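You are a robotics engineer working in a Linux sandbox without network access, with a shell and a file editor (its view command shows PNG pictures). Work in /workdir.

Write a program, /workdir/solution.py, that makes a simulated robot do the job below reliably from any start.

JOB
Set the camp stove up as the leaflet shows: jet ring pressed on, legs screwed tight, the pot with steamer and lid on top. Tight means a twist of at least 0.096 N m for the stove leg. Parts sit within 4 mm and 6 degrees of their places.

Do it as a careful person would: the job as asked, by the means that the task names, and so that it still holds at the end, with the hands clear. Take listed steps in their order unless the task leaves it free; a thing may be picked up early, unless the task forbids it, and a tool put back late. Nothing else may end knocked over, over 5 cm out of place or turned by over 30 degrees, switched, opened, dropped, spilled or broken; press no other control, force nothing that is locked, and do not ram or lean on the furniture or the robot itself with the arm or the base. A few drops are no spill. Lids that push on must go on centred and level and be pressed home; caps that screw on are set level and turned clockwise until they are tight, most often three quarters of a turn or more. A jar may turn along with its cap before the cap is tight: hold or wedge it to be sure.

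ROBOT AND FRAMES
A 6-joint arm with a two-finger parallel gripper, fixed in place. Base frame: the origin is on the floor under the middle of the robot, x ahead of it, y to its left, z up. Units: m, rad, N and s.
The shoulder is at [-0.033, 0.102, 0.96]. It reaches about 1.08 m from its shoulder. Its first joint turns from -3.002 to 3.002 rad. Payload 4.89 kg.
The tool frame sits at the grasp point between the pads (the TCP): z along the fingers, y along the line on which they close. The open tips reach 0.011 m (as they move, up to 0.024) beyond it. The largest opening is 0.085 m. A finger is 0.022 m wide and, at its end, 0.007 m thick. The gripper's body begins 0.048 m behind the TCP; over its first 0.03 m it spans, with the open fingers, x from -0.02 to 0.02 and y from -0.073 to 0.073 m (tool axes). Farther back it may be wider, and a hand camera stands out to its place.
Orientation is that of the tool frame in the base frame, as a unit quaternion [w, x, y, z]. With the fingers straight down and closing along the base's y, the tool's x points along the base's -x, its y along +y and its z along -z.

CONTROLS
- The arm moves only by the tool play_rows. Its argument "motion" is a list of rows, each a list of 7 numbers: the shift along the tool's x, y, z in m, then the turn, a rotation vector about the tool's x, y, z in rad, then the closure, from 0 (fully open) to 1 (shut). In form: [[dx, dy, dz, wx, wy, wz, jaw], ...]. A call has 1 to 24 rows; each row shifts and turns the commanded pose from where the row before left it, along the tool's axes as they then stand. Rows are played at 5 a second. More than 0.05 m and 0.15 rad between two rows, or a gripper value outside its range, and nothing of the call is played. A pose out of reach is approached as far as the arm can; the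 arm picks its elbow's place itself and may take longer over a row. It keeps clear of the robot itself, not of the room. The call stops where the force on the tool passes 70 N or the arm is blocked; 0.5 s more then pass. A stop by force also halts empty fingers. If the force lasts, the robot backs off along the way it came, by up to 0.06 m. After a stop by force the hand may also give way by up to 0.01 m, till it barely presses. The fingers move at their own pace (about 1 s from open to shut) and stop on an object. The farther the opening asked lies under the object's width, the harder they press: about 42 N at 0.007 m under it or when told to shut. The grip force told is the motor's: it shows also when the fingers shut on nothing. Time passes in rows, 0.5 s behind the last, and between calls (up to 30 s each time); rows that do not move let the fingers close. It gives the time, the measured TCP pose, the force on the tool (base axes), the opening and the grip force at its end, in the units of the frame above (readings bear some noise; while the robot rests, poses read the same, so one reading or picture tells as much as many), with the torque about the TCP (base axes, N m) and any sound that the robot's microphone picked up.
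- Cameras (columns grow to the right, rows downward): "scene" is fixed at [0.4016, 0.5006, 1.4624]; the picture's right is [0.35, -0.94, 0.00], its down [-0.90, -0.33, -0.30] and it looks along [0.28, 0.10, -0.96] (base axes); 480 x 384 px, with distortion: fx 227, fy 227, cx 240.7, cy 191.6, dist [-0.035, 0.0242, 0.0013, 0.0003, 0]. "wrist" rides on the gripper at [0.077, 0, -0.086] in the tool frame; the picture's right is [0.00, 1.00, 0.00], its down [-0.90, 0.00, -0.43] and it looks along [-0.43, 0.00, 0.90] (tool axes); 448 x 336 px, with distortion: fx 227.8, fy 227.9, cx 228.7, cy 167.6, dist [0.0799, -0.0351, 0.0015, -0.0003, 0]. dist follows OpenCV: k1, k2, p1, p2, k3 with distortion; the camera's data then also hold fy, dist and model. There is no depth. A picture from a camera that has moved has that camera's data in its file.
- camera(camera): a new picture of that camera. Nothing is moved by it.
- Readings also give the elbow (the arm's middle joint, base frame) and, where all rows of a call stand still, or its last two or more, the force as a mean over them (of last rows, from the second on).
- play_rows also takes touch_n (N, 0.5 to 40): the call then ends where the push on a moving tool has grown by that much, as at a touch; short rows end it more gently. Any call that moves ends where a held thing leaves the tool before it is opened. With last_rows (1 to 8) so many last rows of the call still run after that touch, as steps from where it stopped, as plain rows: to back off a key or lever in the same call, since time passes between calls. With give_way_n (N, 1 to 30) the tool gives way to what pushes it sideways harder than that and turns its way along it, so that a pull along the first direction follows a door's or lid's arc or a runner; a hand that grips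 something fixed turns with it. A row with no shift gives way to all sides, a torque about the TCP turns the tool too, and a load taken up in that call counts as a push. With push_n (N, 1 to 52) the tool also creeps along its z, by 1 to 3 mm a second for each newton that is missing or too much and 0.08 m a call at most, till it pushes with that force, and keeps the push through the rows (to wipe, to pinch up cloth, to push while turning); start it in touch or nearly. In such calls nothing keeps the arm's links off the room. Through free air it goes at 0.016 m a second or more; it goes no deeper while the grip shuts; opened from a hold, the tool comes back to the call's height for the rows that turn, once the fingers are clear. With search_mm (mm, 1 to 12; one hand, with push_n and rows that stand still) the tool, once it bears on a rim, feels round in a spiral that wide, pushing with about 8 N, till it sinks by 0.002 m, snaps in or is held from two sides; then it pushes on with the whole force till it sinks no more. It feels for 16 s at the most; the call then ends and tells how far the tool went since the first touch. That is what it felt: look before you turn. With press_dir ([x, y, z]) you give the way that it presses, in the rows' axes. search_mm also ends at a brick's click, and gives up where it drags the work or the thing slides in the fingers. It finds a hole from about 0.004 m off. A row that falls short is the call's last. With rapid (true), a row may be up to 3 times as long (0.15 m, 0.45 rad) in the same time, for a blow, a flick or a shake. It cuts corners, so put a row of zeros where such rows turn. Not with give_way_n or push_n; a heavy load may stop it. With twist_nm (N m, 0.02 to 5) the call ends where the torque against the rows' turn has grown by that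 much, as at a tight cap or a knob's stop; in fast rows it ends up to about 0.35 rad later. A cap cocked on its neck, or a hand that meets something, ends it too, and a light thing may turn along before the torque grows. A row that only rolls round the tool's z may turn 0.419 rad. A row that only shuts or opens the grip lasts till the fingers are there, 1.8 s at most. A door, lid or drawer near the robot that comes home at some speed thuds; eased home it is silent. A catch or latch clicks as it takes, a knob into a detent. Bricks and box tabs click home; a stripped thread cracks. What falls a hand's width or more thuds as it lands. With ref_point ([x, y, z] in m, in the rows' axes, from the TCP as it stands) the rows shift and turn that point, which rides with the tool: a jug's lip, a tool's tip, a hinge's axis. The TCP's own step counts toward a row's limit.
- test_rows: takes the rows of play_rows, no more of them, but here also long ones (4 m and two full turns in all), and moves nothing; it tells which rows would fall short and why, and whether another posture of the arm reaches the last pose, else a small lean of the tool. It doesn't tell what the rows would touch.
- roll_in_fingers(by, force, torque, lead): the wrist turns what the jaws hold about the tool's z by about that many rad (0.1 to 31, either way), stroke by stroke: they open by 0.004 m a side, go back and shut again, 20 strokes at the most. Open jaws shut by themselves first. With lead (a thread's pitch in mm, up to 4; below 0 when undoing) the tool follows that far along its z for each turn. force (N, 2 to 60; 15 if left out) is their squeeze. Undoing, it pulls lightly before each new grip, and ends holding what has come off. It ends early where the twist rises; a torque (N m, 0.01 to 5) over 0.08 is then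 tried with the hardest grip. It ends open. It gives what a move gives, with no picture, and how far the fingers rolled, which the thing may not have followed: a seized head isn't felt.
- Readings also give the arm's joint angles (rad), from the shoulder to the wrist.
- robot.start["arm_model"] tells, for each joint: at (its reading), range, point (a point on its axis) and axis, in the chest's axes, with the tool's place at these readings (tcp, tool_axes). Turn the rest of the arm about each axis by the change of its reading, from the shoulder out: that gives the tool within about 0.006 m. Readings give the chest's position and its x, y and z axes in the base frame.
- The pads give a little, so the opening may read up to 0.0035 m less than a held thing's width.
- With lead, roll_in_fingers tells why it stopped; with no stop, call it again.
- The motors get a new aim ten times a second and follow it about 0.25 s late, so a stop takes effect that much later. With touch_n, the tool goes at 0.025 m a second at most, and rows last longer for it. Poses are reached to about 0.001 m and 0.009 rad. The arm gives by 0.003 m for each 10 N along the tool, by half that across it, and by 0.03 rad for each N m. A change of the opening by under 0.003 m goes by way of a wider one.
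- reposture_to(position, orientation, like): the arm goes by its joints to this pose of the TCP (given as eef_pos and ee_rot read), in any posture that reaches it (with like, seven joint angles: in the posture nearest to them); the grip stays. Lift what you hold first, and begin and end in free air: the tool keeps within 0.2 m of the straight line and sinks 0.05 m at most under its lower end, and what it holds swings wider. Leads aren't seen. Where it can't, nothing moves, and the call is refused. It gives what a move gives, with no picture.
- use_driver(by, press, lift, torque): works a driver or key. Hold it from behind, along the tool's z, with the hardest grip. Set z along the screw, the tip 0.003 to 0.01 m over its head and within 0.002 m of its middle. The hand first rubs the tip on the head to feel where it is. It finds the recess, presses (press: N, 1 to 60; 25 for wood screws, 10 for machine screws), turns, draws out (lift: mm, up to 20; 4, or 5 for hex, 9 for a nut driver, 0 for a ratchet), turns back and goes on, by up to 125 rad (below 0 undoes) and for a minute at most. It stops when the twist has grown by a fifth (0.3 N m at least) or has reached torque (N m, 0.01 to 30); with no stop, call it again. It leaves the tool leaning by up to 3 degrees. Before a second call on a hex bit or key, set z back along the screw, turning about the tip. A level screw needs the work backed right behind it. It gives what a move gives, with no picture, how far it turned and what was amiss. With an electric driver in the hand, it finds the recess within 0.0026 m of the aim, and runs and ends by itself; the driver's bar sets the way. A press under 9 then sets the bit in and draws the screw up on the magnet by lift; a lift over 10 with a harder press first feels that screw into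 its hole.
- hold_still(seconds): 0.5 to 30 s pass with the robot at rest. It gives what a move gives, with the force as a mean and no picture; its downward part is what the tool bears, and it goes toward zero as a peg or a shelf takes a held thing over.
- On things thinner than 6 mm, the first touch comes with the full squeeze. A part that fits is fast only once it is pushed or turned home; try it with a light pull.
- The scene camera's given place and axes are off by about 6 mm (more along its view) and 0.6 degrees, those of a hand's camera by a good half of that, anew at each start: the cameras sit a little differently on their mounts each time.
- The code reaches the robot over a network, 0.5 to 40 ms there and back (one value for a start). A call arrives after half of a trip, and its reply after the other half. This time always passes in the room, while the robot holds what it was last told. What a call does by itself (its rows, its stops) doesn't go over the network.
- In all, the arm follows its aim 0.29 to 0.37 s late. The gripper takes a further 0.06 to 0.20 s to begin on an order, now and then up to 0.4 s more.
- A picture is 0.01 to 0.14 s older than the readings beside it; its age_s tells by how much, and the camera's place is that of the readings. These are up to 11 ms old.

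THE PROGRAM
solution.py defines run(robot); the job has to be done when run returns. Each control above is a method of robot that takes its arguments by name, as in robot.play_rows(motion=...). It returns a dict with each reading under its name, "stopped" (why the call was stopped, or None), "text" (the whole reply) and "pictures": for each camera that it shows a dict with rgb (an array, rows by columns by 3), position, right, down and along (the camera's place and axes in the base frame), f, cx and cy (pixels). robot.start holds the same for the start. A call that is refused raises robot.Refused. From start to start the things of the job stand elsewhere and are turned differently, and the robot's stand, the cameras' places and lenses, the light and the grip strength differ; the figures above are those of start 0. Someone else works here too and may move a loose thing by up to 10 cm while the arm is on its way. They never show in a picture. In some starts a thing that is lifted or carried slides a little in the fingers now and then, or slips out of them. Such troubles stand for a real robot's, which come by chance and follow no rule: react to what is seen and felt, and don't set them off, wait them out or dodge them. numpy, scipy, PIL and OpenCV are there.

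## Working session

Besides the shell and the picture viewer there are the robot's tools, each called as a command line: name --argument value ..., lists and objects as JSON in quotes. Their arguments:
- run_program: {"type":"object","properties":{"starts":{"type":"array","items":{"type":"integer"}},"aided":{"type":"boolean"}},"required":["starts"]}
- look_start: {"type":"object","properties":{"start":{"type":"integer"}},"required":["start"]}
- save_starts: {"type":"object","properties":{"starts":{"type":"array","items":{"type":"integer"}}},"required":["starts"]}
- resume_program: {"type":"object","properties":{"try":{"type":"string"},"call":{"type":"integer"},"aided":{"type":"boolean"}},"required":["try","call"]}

Start 0 reads:
clock: 0.0
eef_pos: [0.357, 0.4512, 1.0091]
ee_rot: [0.0, -0.001, 1.0, 0.0]
wrist_force: [0.7, -1.1, 0.8]
wrist_torque: [-0.03, 0.05, -0.01]
width: 0.0848
gripper_force: 0.1
joint angles: [0.738, 0.127, 0.0, 1.784, 1.909, 1.571, 0.737]
elbow: [0.094, 0.0404, 1.3836]
chest position: [0.0001, 0.0001, 0.9599]
chest axes: [[1.0, 0.0004, 0.0], [-0.0004, 1.0, 0.0], [0.0, 0.0, 1.0]]
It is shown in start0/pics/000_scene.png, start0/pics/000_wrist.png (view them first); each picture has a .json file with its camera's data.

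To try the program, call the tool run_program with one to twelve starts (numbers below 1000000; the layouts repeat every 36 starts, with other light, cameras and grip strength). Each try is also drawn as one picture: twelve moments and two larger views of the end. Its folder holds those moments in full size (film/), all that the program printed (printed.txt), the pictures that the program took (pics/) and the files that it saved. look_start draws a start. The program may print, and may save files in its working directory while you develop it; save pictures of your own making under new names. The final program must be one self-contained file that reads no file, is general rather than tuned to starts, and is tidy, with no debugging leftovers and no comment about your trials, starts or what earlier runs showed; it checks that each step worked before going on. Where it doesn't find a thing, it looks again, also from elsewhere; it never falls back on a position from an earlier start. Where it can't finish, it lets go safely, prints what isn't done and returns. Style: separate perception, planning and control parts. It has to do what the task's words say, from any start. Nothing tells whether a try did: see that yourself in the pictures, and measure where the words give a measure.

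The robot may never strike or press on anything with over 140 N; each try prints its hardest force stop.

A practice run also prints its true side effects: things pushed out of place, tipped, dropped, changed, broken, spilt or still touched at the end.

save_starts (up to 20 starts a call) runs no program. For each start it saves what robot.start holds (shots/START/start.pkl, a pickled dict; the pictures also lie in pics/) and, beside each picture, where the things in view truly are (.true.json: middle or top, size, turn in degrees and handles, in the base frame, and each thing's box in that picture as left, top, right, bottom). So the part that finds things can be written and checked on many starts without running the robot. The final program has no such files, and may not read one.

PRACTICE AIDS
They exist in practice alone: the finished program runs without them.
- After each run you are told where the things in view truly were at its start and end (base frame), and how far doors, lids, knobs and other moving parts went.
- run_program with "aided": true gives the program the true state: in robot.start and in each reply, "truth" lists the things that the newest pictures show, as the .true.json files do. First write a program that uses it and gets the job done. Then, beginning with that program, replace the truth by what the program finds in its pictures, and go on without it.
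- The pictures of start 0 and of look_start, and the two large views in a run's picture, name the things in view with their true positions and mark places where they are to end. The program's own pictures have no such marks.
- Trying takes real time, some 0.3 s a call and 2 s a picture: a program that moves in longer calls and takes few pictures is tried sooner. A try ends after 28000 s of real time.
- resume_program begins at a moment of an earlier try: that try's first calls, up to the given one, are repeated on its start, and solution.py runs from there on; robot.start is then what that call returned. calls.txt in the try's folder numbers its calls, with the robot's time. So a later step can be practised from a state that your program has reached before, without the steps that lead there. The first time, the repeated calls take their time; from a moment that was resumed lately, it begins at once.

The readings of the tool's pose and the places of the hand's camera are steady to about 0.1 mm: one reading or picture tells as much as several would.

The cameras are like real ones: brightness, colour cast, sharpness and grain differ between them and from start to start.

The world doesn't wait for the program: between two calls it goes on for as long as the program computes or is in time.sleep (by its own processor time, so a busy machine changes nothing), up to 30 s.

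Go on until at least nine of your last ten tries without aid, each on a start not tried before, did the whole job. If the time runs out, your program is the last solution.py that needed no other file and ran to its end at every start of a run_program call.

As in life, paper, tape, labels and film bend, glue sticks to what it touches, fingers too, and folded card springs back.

```bash
cd /workdir; ls -laR . | head -50; cat start0/pics/*.json; nproc; free -g; python3 -V
```

```text
.:
total 16
drwxr-xr-x  4 agent agent 4096 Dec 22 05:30 .
drwxr-xr-x 22 root  root  4096 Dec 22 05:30 ..
drwxr-xr-x  2 agent agent 4096 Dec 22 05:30 pics
drwxr-xr-x  3 agent agent 4096 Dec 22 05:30 start0

./pics:
total 8
drwxr-xr-x 2 agent agent 4096 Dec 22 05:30 .
drwxr-xr-x 4 agent agent 4096 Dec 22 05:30 ..

./start0:
total 12
drwxr-xr-x 3 agent agent 4096 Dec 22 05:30 .
drwxr-xr-x 4 agent agent 4096 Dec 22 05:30 ..
drwxr-xr-x 2 agent agent 4096 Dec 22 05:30 pics

./start0/pics:
total 480
drwxr-xr-x 2 agent agent   4096 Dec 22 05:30 .
drwxr-xr-x 3 agent agent   4096 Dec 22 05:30 ..
-rw-r--r-- 1 agent agent    274 Jan  1  1970 000_scene.json
-rw-r--r-- 1 agent agent 255608 Jan  1  1970 000_scene.png
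-rw-r--r-- 1 agent agent    271 Jan  1  1970 000_wrist.json
-rw-r--r-- 1 agent agent 213023 Jan  1  1970 000_wrist.png
{"position": [0.4016, 0.5006, 1.4624], "right": [0.3494, -0.937, 0.0], "down": [-0.8951, -0.3338, -0.2955], "along": [0.2768, 0.1032, -0.9554], "f": 227.0, "cx": 240.7, "cy": 191.6, "fy": 227.0, "dist": [-0.035, 0.0242, 0.0013, 0.0003, 0], "model": "radial", "age_s": 0.081}{"position": [0.2807, 0.4513, 1.0949], "right": [-0.0023, 1.0, -0.0006], "down": [0.9029, 0.0024, 0.43], "along": [0.43, 0.0004, -0.9029], "f": 227.8, "cx": 228.7, "cy": 167.6, "fy": 227.9, "dist": [0.0799, -0.0351, 0.0015, -0.0003, 0], "model": "radial", "age_s": 0.024}2
               total        used        free      shared  buff/cache   available
Mem:               3           0           3           0           0           3
Swap:              0           0           0
Python 3.13.15
```

View /workdir/start0/pics/000_scene.png

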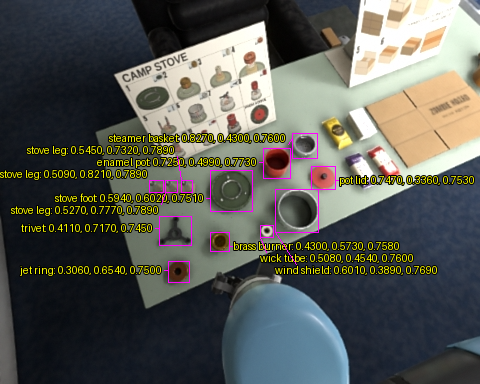

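View /workdir/start0/pics/000_wrist.png

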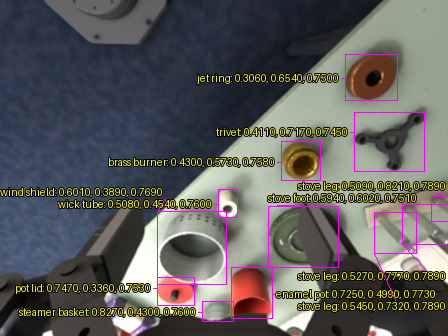

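save_starts --starts '[0,1,2,3,4,5,6,7,8,9,10,11,12,13,14,15,16,17,18,19]'

```text
shots/0: start.pkl, pics/000_scene.true.json, pics/000_wrist.true.json
shots/1: start.pkl, pics/000_scene.true.json, pics/000_wrist.true.json
shots/2: start.pkl, pics/000_scene.true.json, pics/000_wrist.true.json
shots/3: start.pkl, pics/000_scene.true.json, pics/000_wrist.true.json
shots/4: start.pkl, pics/000_scene.true.json, pics/000_wrist.true.json
shots/5: start.pkl, pics/000_scene.true.json, pics/000_wrist.true.json
shots/6: start.pkl, pics/000_scene.true.json, pics/000_wrist.true.json
shots/7: start.pkl, pics/000_scene.true.json, pics/000_wrist.true.json
shots/8: start.pkl, pics/000_scene.true.json, pics/000_wrist.true.json
shots/9: start.pkl, pics/000_scene.true.json, pics/000_wrist.true.json
shots/10: start.pkl, pics/000_scene.true.json, pics/000_wrist.true.json
shots/11: start.pkl, pics/000_scene.true.json, pics/000_wrist.true.json
shots/12: start.pkl, pics/000_scene.true.json, pics/000_wrist.true.json
shots/13: start.pkl, pics/000_scene.true.json, pics/000_wrist.true.json
shots/14: start.pkl, pics/000_scene.true.json, pics/000_wrist.true.json
shots/15: start.pkl, pics/000_scene.true.json, pics/000_wrist.true.json
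shots/16: start.pkl, pics/000_scene.true.json, pics/000_wrist.true.json
shots/17: start.pkl, pics/000_scene.true.json, pics/000_wrist.true.json
shots/18: start.pkl, pics/000_scene.true.json, pics/000_wrist.true.json
shots/19: start.pkl, pics/000_scene.true.json, pics/000_wrist.true.json
```

look_start --start 1

```text
clock: 0.0
eef_pos: [0.0968, 0.5824, 1.0394]
ee_rot: [0.0, 0.0, 1.0, 0.0]
wrist_force: [0.4, -0.5, -0.4]
wrist_torque: [0.04, -0.02, 0.01]
width: 0.0852
gripper_force: 0.1
joint angles: [1.276, 0.208, 0.0, 1.607, 1.815, 1.571, 1.276]
elbow: [0.0768, 0.0857, 1.3769]
chest position: [0.0001, 0.0001, 0.96]
chest axes: [[1.0, 0.0, 0.0], [0.0, 1.0, 0.0], [0.0, 0.0, 1.0]]
pictures: runs/002_start1/pics/000_scene.png, runs/002_start1/pics/000_wrist.png
```

```bash
cd /workdir; cat shots/0/pics/000_scene.true.json; echo; cat shots/0/pics/000_wrist.true.json; ls -R shots/0 runs; python3 -c "
import pickle
s=pickle.load(open('shots/0/start.pkl','rb'))
for k,v in s.items():
    if k!='pictures': print(k,v)
for k,v in s['pictures'].items():
    print(k,{a:(b if a!='rgb' else b.shape) for a,b in v.items()})
"; pip list 2>/dev/null
```

```text
{"time_s": 0.0, "things": [{"name": "stove foot", "centre": [0.594, 0.602, 0.751], "size": [0.136, 0.136, 0.023], "yaw": -53.0, "tilt": 0, "foot_top_z": [0.74, 0.763], "box": [210, 170, 252, 211]}, {"name": "brass burner", "centre": [0.43, 0.573, 0.758], "size": [0.056, 0.056, 0.036], "yaw": 69.0, "tilt": 0, "foot_top_z": [0.74, 0.776], "box": [210, 232, 229, 251]}, {"name": "wick tube", "centre": [0.508, 0.454, 0.76], "size": [0.033, 0.031, 0.04], "yaw": 3.0, "tilt": 0, "foot_top_z": [0.74, 0.78], "box": [260, 225, 273, 237]}, {"name": "wind shield", "centre": [0.601, 0.389, 0.769], "size": [0.12, 0.12, 0.058], "yaw": -47.0,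 "tilt": 0, "foot_top_z": [0.74, 0.798], "box": [275, 189, 318, 232]}, {"name": "trivet", "centre": [0.411, 0.717, 0.745], "size": [0.095, 0.085, 0.01], "yaw": -66.0, "tilt": 0, "foot_top_z": [0.74, 0.75], "box": [159, 216, 191, 245]}, {"name": "enamel pot", "centre": [0.725, 0.499, 0.773], "size": [0.079, 0.079, 0.066], "yaw": -80.0, "tilt": 0, "foot_top_z": [0.74, 0.806], "box": [263, 148, 290, 178]}, {"name": "steamer basket", "centre": [0.827, 0.43, 0.76], "size": [0.079, 0.079, 0.04], "yaw": -150.0, "tilt": 0, "foot_top_z": [0.74, 0.78], "box": [292, 133, 317, 158]}, {"name": "pot lid", "centre": [0.747, 0.336, 0.753], "size": [0.081, 0.081, 0.027], "yaw": 110.0, "tilt": 0, "foot_top_z": [0.74, 0.767], "box": [311, 166, 335, 189]}, {"name": "jet ring", "centre": [0.306, 0.654, 0.75], "size": [0.057, 0.057, 0.02], "yaw": -60.0, "tilt": 0, "foot_top_z": [0.74, 0.76], "box": [168, 261, 189, 282]}, {"name": "stove leg", "centre": [0.509, 0.821, 0.789], "size": [0.016, 0.016, 0.088], "yaw": -68.0, "tilt": 0, "foot_top_z": [0.745, 0.833], "box": [149, 180, 163, 192]}, {"name": "stove leg", "centre": [0.527, 0.777, 0.789], "size": [0.016, 0.016, 0.088], "yaw": -68.0, "tilt": 0, "foot_top_z": [0.745, 0.833], "box": [165, 180, 177, 192]}, {"name": "stove leg", "centre": [0.545, 0.732, 0.789], "size": [0.016, 0.016, 0.088], "yaw": -68.0, "tilt": 0, "foot_top_z": [0.745, 0.833], "box": [181, 180, 192, 192]}]}
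{"time_s": 0.0, "things": [{"name": "stove foot", "centre": [0.594, 0.602, 0.751], "size": [0.136, 0.136, 0.023], "yaw": -53.0, "tilt": 0, "foot_top_z": [0.74, 0.763], "box": [268, 206, 338, 267]}, {"name": "brass burner", "centre": [0.43, 0.573, 0.758], "size": [0.056, 0.056, 0.036], "yaw": 69.0, "tilt": 0, "foot_top_z": [0.74, 0.776], "box": [281, 141, 320, 180]}, {"name": "wick tube", "centre": [0.508, 0.454, 0.76], "size": [0.033, 0.031, 0.04], "yaw": 3.0, "tilt": 0, "foot_top_z": [0.74, 0.78], "box": [218, 189, 237, 217]}, {"name": "wind shield", "centre": [0.601, 0.389, 0.769], "size": [0.12, 0.12, 0.058], "yaw": -47.0, "tilt": 0, "foot_top_z": [0.74, 0.798], "box": [157, 211, 226, 284]}, {"name": "trivet", "centre": [0.411, 0.717, 0.745], "size": [0.095, 0.085, 0.01], "yaw": -66.0, "tilt": 0, "foot_top_z": [0.74, 0.75], "box": [354, 112, 424, 171]}, {"name": "enamel pot", "centre": [0.725, 0.499, 0.773], "size": [0.079, 0.079, 0.066], "yaw": -80.0, "tilt": 0, "foot_top_z": [0.74, 0.806], "box": [231, 267, 272, 318]}, {"name": "steamer basket", "centre": [0.827, 0.43, 0.76], "size": [0.079, 0.079, 0.04], "yaw": -150.0, "tilt": 0, "foot_top_z": [0.74, 0.78], "box": [202, 301, 233, 321]}, {"name": "pot lid", "centre": [0.747, 0.336, 0.753], "size": [0.081, 0.081, 0.027], "yaw": 110.0, "tilt": 0, "foot_top_z": [0.74, 0.767], "box": [157, 277, 194, 305]}, {"name": "jet ring", "centre": [0.306, 0.654, 0.75], "size": [0.057, 0.057, 0.02], "yaw": -60.0, "tilt": 0, "foot_top_z": [0.74, 0.76], "box": [345, 54, 397, 100]}, {"name": "stove leg", "centre": [0.509, 0.821, 0.789], "size": [0.016, 0.016, 0.088], "yaw": -68.0, "tilt": 0, "foot_top_z": [0.745, 0.833], "box": [431, 196, 458, 221]}, {"name": "stove leg", "centre": [0.527, 0.777, 0.789], "size": [0.016, 0.016, 0.088],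 "yaw": -68.0, "tilt": 0, "foot_top_z": [0.745, 0.833], "box": [402, 204, 451, 244]}, {"name": "stove leg", "centre": [0.545, 0.732, 0.789], "size": [0.016, 0.016, 0.088], "yaw": -68.0, "tilt": 0, "foot_top_z": [0.745, 0.833], "box": [374, 212, 416, 253]}]}runs:
002_start1

runs/002_start1:
pics

runs/002_start1/pics:
000_scene.json
000_scene.png
000_wrist.json
000_wrist.png

shots/0:
pics
start.pkl

shots/0/pics:
000_scene.json
000_scene.png
000_scene.true.json
000_wrist.json
000_wrist.png
000_wrist.true.json
stopped None
text clock: 0.0
eef_pos: [0.357, 0.4512, 1.0091]
ee_rot: [0.0, -0.001, 1.0, 0.0]
wrist_force: [0.7, -1.1, 0.8]
wrist_torque: [-0.03, 0.05, -0.01]
width: 0.0848
gripper_force: 0.1
joint angles: [0.738, 0.127, 0.0, 1.784, 1.909, 1.571, 0.737]
elbow: [0.094, 0.0404, 1.3836]
chest position: [0.0001, 0.0001, 0.9599]
chest axes: [[1.0, 0.0004, 0.0], [-0.0004, 1.0, 0.0], [0.0, 0.0, 1.0]]
clock 0.0
eef_pos [0.357, 0.4512, 1.0091]
ee_rot [0.0, -0.001, 1.0, 0.0]
wrist_force [0.7, -1.1, 0.8]
wrist_torque [-0.03, 0.05, -0.01]
width 0.0848
gripper_force 0.1
joint angles [0.738, 0.127, 0.0, 1.784, 1.909, 1.571, 0.737]
elbow [0.094, 0.0404, 1.3836]
chest position [0.0001, 0.0001, 0.9599]
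chest axes [[1.0, 0.0004, 0.0], [-0.0004, 1.0, 0.0], [0.0, 0.0, 1.0]]
arm_model {'at': [0.7374, 0.12706, 0.0, 1.78285, 1.90991, 1.5708, 0.73566], 'range': [[-2.96706, 2.96706], [-1.65806, 1.95477], [0.0, 0.0], [0.03491, 2.86234], [-1.15192, 4.76475], [-2.96706, 2.96706], [-3.05433, 3.05433]], 'point': [[0.06, 0.0, 0.0], [-0.0328, 0.1021, 0.0], [-0.0328, 0.1021, 0.0], [0.0952, 0.0414, 0.4216], [0.3688, 0.29, 0.2911], [0.2834, 0.384, 0.2911], [0.3574, 0.4512, 0.1911]], 'axis': [[0.0, 0.0, 1.0], [-0.6724, 0.7402, 0.0], [0.0, 0.0, 0.0], [-0.6724, 0.7402, 0.0], [0.6724, -0.7402, 0.0], [-0.7402, -0.6724, 0.0], [0.0, 0.0, -1.0]], 'slides': [False, False, False, False, False, False, False], 'tcp': [0.3574, 0.4512, 0.0491], 'tool_axes': [[-1.0, -0.0017, 0.0], [-0.0017, 1.0, 0.0], [0.0, 0.0, -1.0]]}
scene {'position': array([0.4016, 0.5006, 1.4624]), 'right': array([ 0.3494, -0.937 ,  0.    ]), 'down': array([-0.8951, -0.3338, -0.2955]), 'along': array([ 0.2768,  0.1032, -0.9554]), 'f': 227.0, 'cx': 240.7, 'cy': 191.6, 'fy': 227.0, 'dist': array([-0.035 ,  0.0242,  0.0013,  0.0003,  0.    ]), 'model': 'radial', 'age_s': 0.081, 'rgb': (384, 480, 3)}
wrist {'position': array([0.2807, 0.4513, 1.0949]), 'right': array([-2.3e-03,  1.0e+00, -6.0e-04]), 'down': array([0.9029, 0.0024, 0.43  ]), 'along': array([ 4.300e-01,  4.000e-04, -9.029e-01]), 'f': 227.8, 'cx': 228.7, 'cy': 167.6, 'fy': 227.9, 'dist': array([ 0.0799, -0.0351,  0.0015, -0.0003,  0.    ]), 'model': 'radial', 'age_s': 0.024, 'rgb': (336, 448, 3)}
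```

View /workdir/runs/002_start1/pics/000_scene.png

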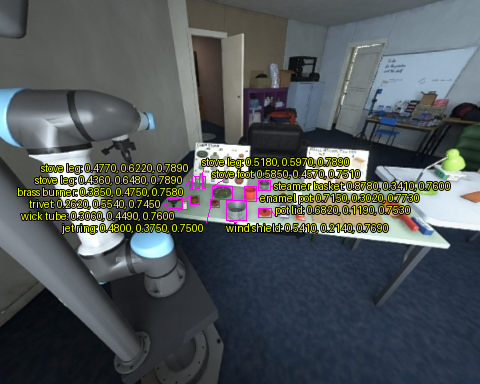

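View /workdir/runs/002_start1/pics/000_wrist.png

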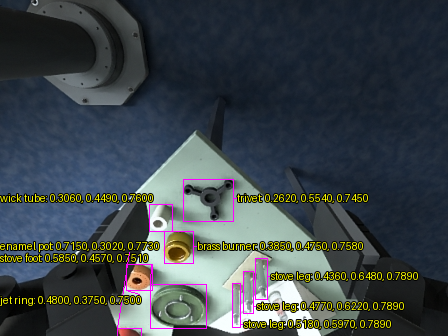

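save_starts --starts '[20,21,22,23,24,25,26,27,28,29,30,31,32,33,34,35,36,37,38,39]'

```text
shots/20: start.pkl, pics/000_scene.true.json, pics/000_wrist.true.json
shots/21: start.pkl, pics/000_scene.true.json, pics/000_wrist.true.json
shots/22: start.pkl, pics/000_scene.true.json, pics/000_wrist.true.json
shots/23: start.pkl, pics/000_scene.true.json, pics/000_wrist.true.json
shots/24: start.pkl, pics/000_scene.true.json, pics/000_wrist.true.json
shots/25: start.pkl, pics/000_scene.true.json, pics/000_wrist.true.json
shots/26: start.pkl, pics/000_scene.true.json, pics/000_wrist.true.json
shots/27: start.pkl, pics/000_scene.true.json, pics/000_wrist.true.json
shots/28: start.pkl, pics/000_scene.true.json, pics/000_wrist.true.json
shots/29: start.pkl, pics/000_scene.true.json, pics/000_wrist.true.json
shots/30: start.pkl, pics/000_scene.true.json, pics/000_wrist.true.json
shots/31: start.pkl, pics/000_scene.true.json, pics/000_wrist.true.json
shots/32: start.pkl, pics/000_scene.true.json, pics/000_wrist.true.json
shots/33: start.pkl, pics/000_scene.true.json, pics/000_wrist.true.json
shots/34: start.pkl, pics/000_scene.true.json, pics/000_wrist.true.json
shots/35: start.pkl, pics/000_scene.true.json, pics/000_wrist.true.json
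shots/36: start.pkl, pics/000_scene.true.json, pics/000_wrist.true.json
shots/37: start.pkl, pics/000_scene.true.json, pics/000_wrist.true.json
shots/38: start.pkl, pics/000_scene.true.json, pics/000_wrist.true.json
shots/39: start.pkl, pics/000_scene.true.json, pics/000_wrist.true.json
```

```bash
cd /workdir; mkdir -p v dev; cat > dev/mont.py <<'E'
import pickle,numpy as np,cv2,json
from PIL import Image
for cam in ['scene','wrist']:
  for b in range(3):
    ims=[]
    for i in range(b*12,b*12+12):
        s=pickle.load(open(f'shots/{i}/start.pkl','rb'))
        im=s['pictures'][cam]['rgb'].copy()
        im=cv2.resize(im,(480,384)) if cam=='scene' else cv2.resize(im,(448,336))
        cv2.putText(im,str(i),(5,20),0,0.7,(255,255,0),2)
        ims.append(im)
    Image.fromarray(np.vstack([np.hstack(ims[r*4:r*4+4]) for r in range(3)])).save(f'v/m_{cam}{b}.png')
for i in range(40):
    s=pickle.load(open(f'shots/{i}/start.pkl','rb'))
    p=s['pictures']
    print(i,s['eef_pos'],s['ee_rot'],s['chest position'],p['scene']['position'],p['scene']['rgb'].shape,p['scene']['f'],p['wrist']['rgb'].shape,p['wrist']['f'],p['wrist']['model'],np.round(p['wrist']['position']-s['eef_pos'],3),p['wrist']['along'])
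E
python3 dev/mont.py; python3 -c "
import numpy,scipy,cv2,PIL;print(numpy.__version__,scipy.__version__,cv2.__version__,PIL.__version__)"; python3 -c "import matplotlib"; python3 -c "import mujoco"; which gcc
```

```text
0 [0.357, 0.4512, 1.0091] [0.0, -0.001, 1.0, 0.0] [0.0001, 0.0001, 0.9599] [0.4016 0.5006 1.4624] (384, 480, 3) 227.0 (336, 448, 3) 227.8 radial [-0.076  0.     0.086] [ 4.300e-01  4.000e-04 -9.029e-01]
1 [0.0968, 0.5824, 1.0394] [0.0, 0.0, 1.0, 0.0] [0.0001, 0.0001, 0.96] [ 0.0529 -0.4961  1.4648] (384, 480, 3) 185.1 (336, 448, 3) 227.8 radial [-0.078  0.     0.085] [ 0.4302 -0.     -0.9027]
2 [0.5521, 0.095, 1.0215] [0.0, -0.001, 1.0, 0.0] [-0.0002, 0.0, 0.9601] [0.2224 0.4977 1.4631] (384, 480, 3) 200.8 (336, 448, 3) 227.8 radial [-0.077  0.     0.086] [ 4.320e-01 -3.000e-04 -9.019e-01]
3 [0.2285, 0.3868, 1.0837] [0.0, 0.0, 1.0, 0.0] [-0.0001, -0.0, 0.96] [ 0.3983 -0.6447  1.4661] (384, 480, 3) 198.9 (336, 448, 3) 227.8 radial [-0.076  0.     0.086] [ 4.305e-01 -4.000e-04 -9.027e-01]
4 [0.4725, -0.1102, 0.9932] [0.0, 0.0, 1.0, 0.0] [0.0001, -0.0001, 0.96] [0.4016 0.4981 1.3027] (384, 480, 3) 161.1 (336, 448, 3) 227.8 radial [-0.076 -0.     0.086] [ 0.4301 -0.001  -0.9028]
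5 [0.3364, 0.4539, 1.0224] [0.0, -0.001, 1.0, 0.0] [-0.0, 0.0001, 0.9603] [ 0.0511 -0.6449  1.3053] (384, 480, 3) 248.1 (336, 448, 3) 227.8 radial [-0.077  0.     0.086] [ 0.4295  0.0019 -0.903 ]
6 [0.5593, 0.1785, 1.027] [0.0, 0.0, 1.0, 0.0] [-0.0, 0.0, 0.96] [0.0556 0.4992 1.3026] (384, 480, 3) 199.0 (336, 448, 3) 227.8 radial [-0.077  0.     0.086] [ 0.4307  0.001  -0.9025]
7 [0.4494, -0.007, 0.9832] [0.0, -0.001, 1.0, 0.0] [-0.0001, 0.0001, 0.9601] [0.223  0.4989 1.463 ] (384, 480, 3) 188.9 (336, 448, 3) 227.8 radial [-0.077  0.     0.086] [ 4.297e-01  5.000e-04 -9.029e-01]
8 [0.5923, 0.1352, 1.0112] [0.0, -0.001, 1.0, 0.0] [0.0002, -0.0001, 0.9602] [0.2228 0.4989 1.3039] (384, 480, 3) 164.9 (336, 448, 3) 227.8 radial [-0.077  0.     0.086] [ 4.295e-01 -9.000e-04 -9.030e-01]
9 [0.3372, 0.538, 0.9791] [0.0, 0.0, 1.0, 0.0] [-0.0001, -0.0001, 0.96] [ 0.0536 -0.4963  1.4662] (384, 480, 3) 225.4 (336, 448, 3) 227.8 radial [-0.077 -0.     0.086] [ 4.308e-01 -8.000e-04 -9.025e-01]
10 [0.3588, 0.4981, 1.0827] [0.0, 0.0, 1.0, 0.0] [-0.0001, 0.0001, 0.9601] [ 0.2199 -0.4954  1.4653] (384, 480, 3) 186.4 (336, 448, 3) 227.8 radial [-0.077  0.     0.086] [ 0.43    0.     -0.9029]
11 [0.3806, 0.2791, 1.0541] [-0.001, -0.001, 1.0, 0.0] [-0.0001, -0.0001, 0.9599] [0.2227 0.4988 1.3039] (384, 480, 3) 201.9 (336, 448, 3) 227.8 radial [-0.077 -0.     0.086] [ 4.278e-01  2.000e-04 -9.038e-01]
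12 [0.1308, 0.5111, 1.0139] [0.0, 0.0, 1.0, 0.0] [0.0, 0.0001, 0.96] [0.399  0.6489 1.4634] (384, 480, 3) 224.0 (336, 448, 3) 227.8 radial [-0.078  0.     0.085] [ 0.4304 -0.0014 -0.9027]
13 [0.5052, -0.058, 1.0253] [0.0, 0.0, 1.0, 0.0] [-0.0, 0.0001, 0.96] [0.2222 0.6476 1.4641] (384, 480, 3) 208.4 (336, 448, 3) 227.8 radial [-0.077  0.     0.086] [ 4.313e-01 -3.000e-04 -9.023e-01]
14 [0.5983, 0.0082, 1.0049] [0.0, 0.0, 1.0, 0.0] [-0.0, 0.0001, 0.9601] [0.0533 0.6479 1.4647] (384, 480, 3) 218.5 (336, 448, 3) 227.8 radial [-0.077  0.     0.086] [ 4.306e-01  3.000e-04 -9.026e-01]
15 [0.5516, 0.0983, 0.9844] [0.0, -0.001, 1.0, 0.0] [0.0, -0.0, 0.9601] [0.4002 0.4988 1.4633] (384, 480, 3) 187.8 (336, 448, 3) 227.8 radial [-0.077  0.     0.086] [ 4.306e-01 -7.000e-04 -9.026e-01]
16 [0.1739, 0.5327, 1.084] [0.0, 0.0, 1.0, 0.0] [0.0001, -0.0001, 0.9601] [ 0.051  -0.6446  1.306 ] (384, 480, 3) 201.6 (336, 448, 3) 227.8 radial [-0.075 -0.     0.083] [ 0.4309 -0.     -0.9024]
17 [0.321, 0.5369, 1.0655] [0.0, -0.001, 1.0, 0.0] [0.0, -0.0, 0.96] [ 0.0529 -0.4959  1.4659] (384, 480, 3) 250.8 (336, 448, 3) 227.8 radial [-0.077  0.     0.086] [ 0.4301 -0.0013 -0.9028]
18 [0.1278, 0.4838, 1.0527] [0.0, 0.0, 1.0, 0.0] [-0.0, -0.0001, 0.9601] [0.0531 0.6491 1.3042] (384, 480, 3) 212.1 (336, 448, 3) 227.8 radial [-0.077  0.     0.086] [ 0.4295  0.002  -0.9031]
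19 [0.2863, 0.4231, 1.0018] [0.0, 0.0, 1.0, 0.0] [-0.0001, -0.0, 0.96] [0.4001 0.498  1.3024] (384, 480, 3) 202.0 (336, 448, 3) 227.8 radial [-0.076 -0.     0.086] [ 0.4296 -0.0017 -0.903 ]
20 [0.162, 0.5452, 1.0494] [0.0, 0.0, 1.0, 0.0] [0.0001, 0.0001, 0.9597] [ 0.0542 -0.646   1.4672] (384, 480, 3) 190.7 (336, 448, 3) 227.8 radial [-0.077  0.     0.086] [ 0.4309  0.0013 -0.9024]
21 [0.4386, 0.3001, 1.0102] [-0.001, -0.001, 1.0, 0.0] [0.0, 0.0001, 0.96] [0.2225 0.6477 1.3042] (384, 480, 3) 190.5 (336, 448, 3) 227.8 radial [-0.076 -0.     0.086] [ 0.4289  0.0018 -0.9034]
22 [0.4653, 0.3201, 1.0305] [0.0, 0.0, 1.0, 0.0] [0.0001, -0.0, 0.9599] [0.4017 0.6491 1.4624] (384, 480, 3) 234.1 (336, 448, 3) 227.8 radial [-0.077  0.001  0.086] [ 0.431  -0.0011 -0.9024]
23 [0.3815, 0.2805, 1.0513] [0.0, 0.0, 1.0, 0.0] [0.0001, 0.0001, 0.9597] [0.2209 0.6481 1.4636] (384, 480, 3) 205.2 (336, 448, 3) 227.8 radial [-0.077 -0.     0.086] [ 4.295e-01 -6.000e-04 -9.030e-01]
24 [0.3906, 0.1921, 1.0493] [0.0, 0.0, 1.0, 0.0] [0.0, -0.0, 0.9599] [ 0.0507 -0.6442  1.467 ] (384, 480, 3) 187.3 (336, 448, 3) 227.8 radial [-0.077  0.     0.086] [ 4.295e-01 -3.000e-04 -9.030e-01]
25 [0.5531, 0.0901, 1.0097] [0.0, -0.001, 1.0, 0.0] [-0.0001, 0.0001, 0.9602] [0.2233 0.6477 1.3037] (384, 480, 3) 218.3 (336, 448, 3) 227.8 radial [-0.077 -0.     0.086] [ 0.4318  0.0015 -0.902 ]
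26 [0.5427, 0.1399, 1.0107] [0.0, 0.0, 1.0, 0.0] [0.0001, -0.0, 0.9601] [0.053  0.4992 1.463 ] (384, 480, 3) 249.0 (336, 448, 3) 227.8 radial [-0.077 -0.     0.086] [ 4.305e-01 -6.000e-04 -9.026e-01]
27 [0.5556, 0.1714, 1.0334] [0.0, 0.0, 1.0, 0.0] [-0.0001, 0.0001, 0.9599] [0.0539 0.6485 1.305 ] (384, 480, 3) 184.3 (336, 448, 3) 227.8 radial [-0.076  0.     0.086] [ 0.4297 -0.     -0.9029]
28 [0.5636, -0.0523, 1.061] [0.0, 0.0, 1.0, 0.0] [0.0001, -0.0001, 0.9601] [0.0539 0.4974 1.3056] (384, 480, 3) 173.5 (336, 448, 3) 227.8 radial [-0.077  0.     0.085] [ 4.307e-01  7.000e-04 -9.025e-01]
29 [0.5096, 0.2334, 0.9973] [0.0, 0.0, 1.0, 0.0] [0.0, 0.0, 0.9601] [0.0537 0.6503 1.4635] (384, 480, 3) 228.8 (336, 448, 3) 227.8 radial [-0.077  0.     0.086] [ 0.4291 -0.0011 -0.9032]
30 [0.5905, 0.0155, 1.0607] [0.0, 0.0, 1.0, 0.0] [0.0001, -0.0001, 0.9599] [0.2231 0.6479 1.3045] (384, 480, 3) 169.6 (336, 448, 3) 227.8 radial [-0.077  0.     0.086] [ 4.296e-01 -1.000e-04 -9.030e-01]
31 [0.4314, 0.3942, 1.0316] [0.0, 0.0, 1.0, 0.0] [0.0, 0.0, 0.9598] [0.223  0.6489 1.3041] (384, 480, 3) 199.8 (336, 448, 3) 227.8 radial [-0.077  0.     0.086] [ 4.301e-01  2.000e-04 -9.028e-01]
32 [0.2896, 0.5744, 1.0693] [0.0, 0.0, 1.0, 0.0] [-0.0002, 0.0, 0.9599] [ 0.2229 -0.6452  1.4673] (384, 480, 3) 188.4 (336, 448, 3) 227.8 radial [-0.077 -0.     0.086] [ 4.312e-01  2.000e-04 -9.023e-01]
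33 [0.1507, 0.5436, 0.9966] [0.0, 0.0, 1.0, 0.0] [-0.0001, 0.0, 0.9599] [ 0.0529 -0.4971  1.4638] (384, 480, 3) 232.5 (336, 448, 3) 227.8 radial [-0.077  0.     0.086] [ 0.4302  0.0013 -0.9027]
34 [0.1587, 0.5579, 1.0075] [0.0, 0.0, 1.0, 0.0] [0.0001, -0.0, 0.96] [0.3986 0.6495 1.4623] (384, 480, 3) 184.3 (336, 448, 3) 227.8 radial [-0.077  0.     0.086] [ 0.4282 -0.0018 -0.9037]
35 [0.4887, 0.3784, 1.0592] [0.0, 0.0, 1.0, 0.0] [-0.0001, 0.0003, 0.96] [0.0526 0.4979 1.4642] (384, 480, 3) 189.8 (336, 448, 3) 227.8 radial [-0.077 -0.     0.086] [ 0.4305 -0.0013 -0.9026]
36 [0.5593, -0.0317, 1.0789] [0.0, 0.0, 1.0, 0.0] [-0.0001, -0.0, 0.9599] [0.054  0.6482 1.3042] (384, 480, 3) 218.4 (336, 448, 3) 227.8 radial [-0.077  0.     0.086] [ 4.302e-01  8.000e-04 -9.027e-01]
37 [0.3314, 0.2922, 0.9825] [0.0, 0.0, 1.0, 0.0] [0.0001, -0.0001, 0.96] [ 0.4035 -0.6459  1.4657] (384, 480, 3) 181.0 (336, 448, 3) 227.8 radial [-0.077 -0.     0.086] [ 4.310e-01  9.000e-04 -9.024e-01]
38 [0.2602, 0.4119, 0.9983] [0.0, -0.001, 1.0, 0.0] [0.0001, -0.0002, 0.96] [ 0.0511 -0.4954  1.4646] (384, 480, 3) 236.4 (336, 448, 3) 227.8 radial [-0.077  0.     0.085] [ 0.4311  0.0011 -0.9022]
39 [0.5896, 0.0592, 1.0569] [0.0, 0.0, 1.0, 0.0] [0.0001, 0.0, 0.9599] [0.223  0.4984 1.4632] (384, 480, 3) 161.1 (336, 448, 3) 227.8 radial [-0.077  0.     0.086] [ 0.4303  0.0017 -0.9027]
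2.3.5 1.16.1 4.12.0 12.3.0Traceback (most recent call last):
  File "<string>", line 1, in <module>
    import matplotlib
ModuleNotFoundError: No module named 'matplotlib'
which: no gcc in (/usr/local/sbin:/usr/local/bin:/usr/sbin:/usr/bin:/sbin:/bin)
```

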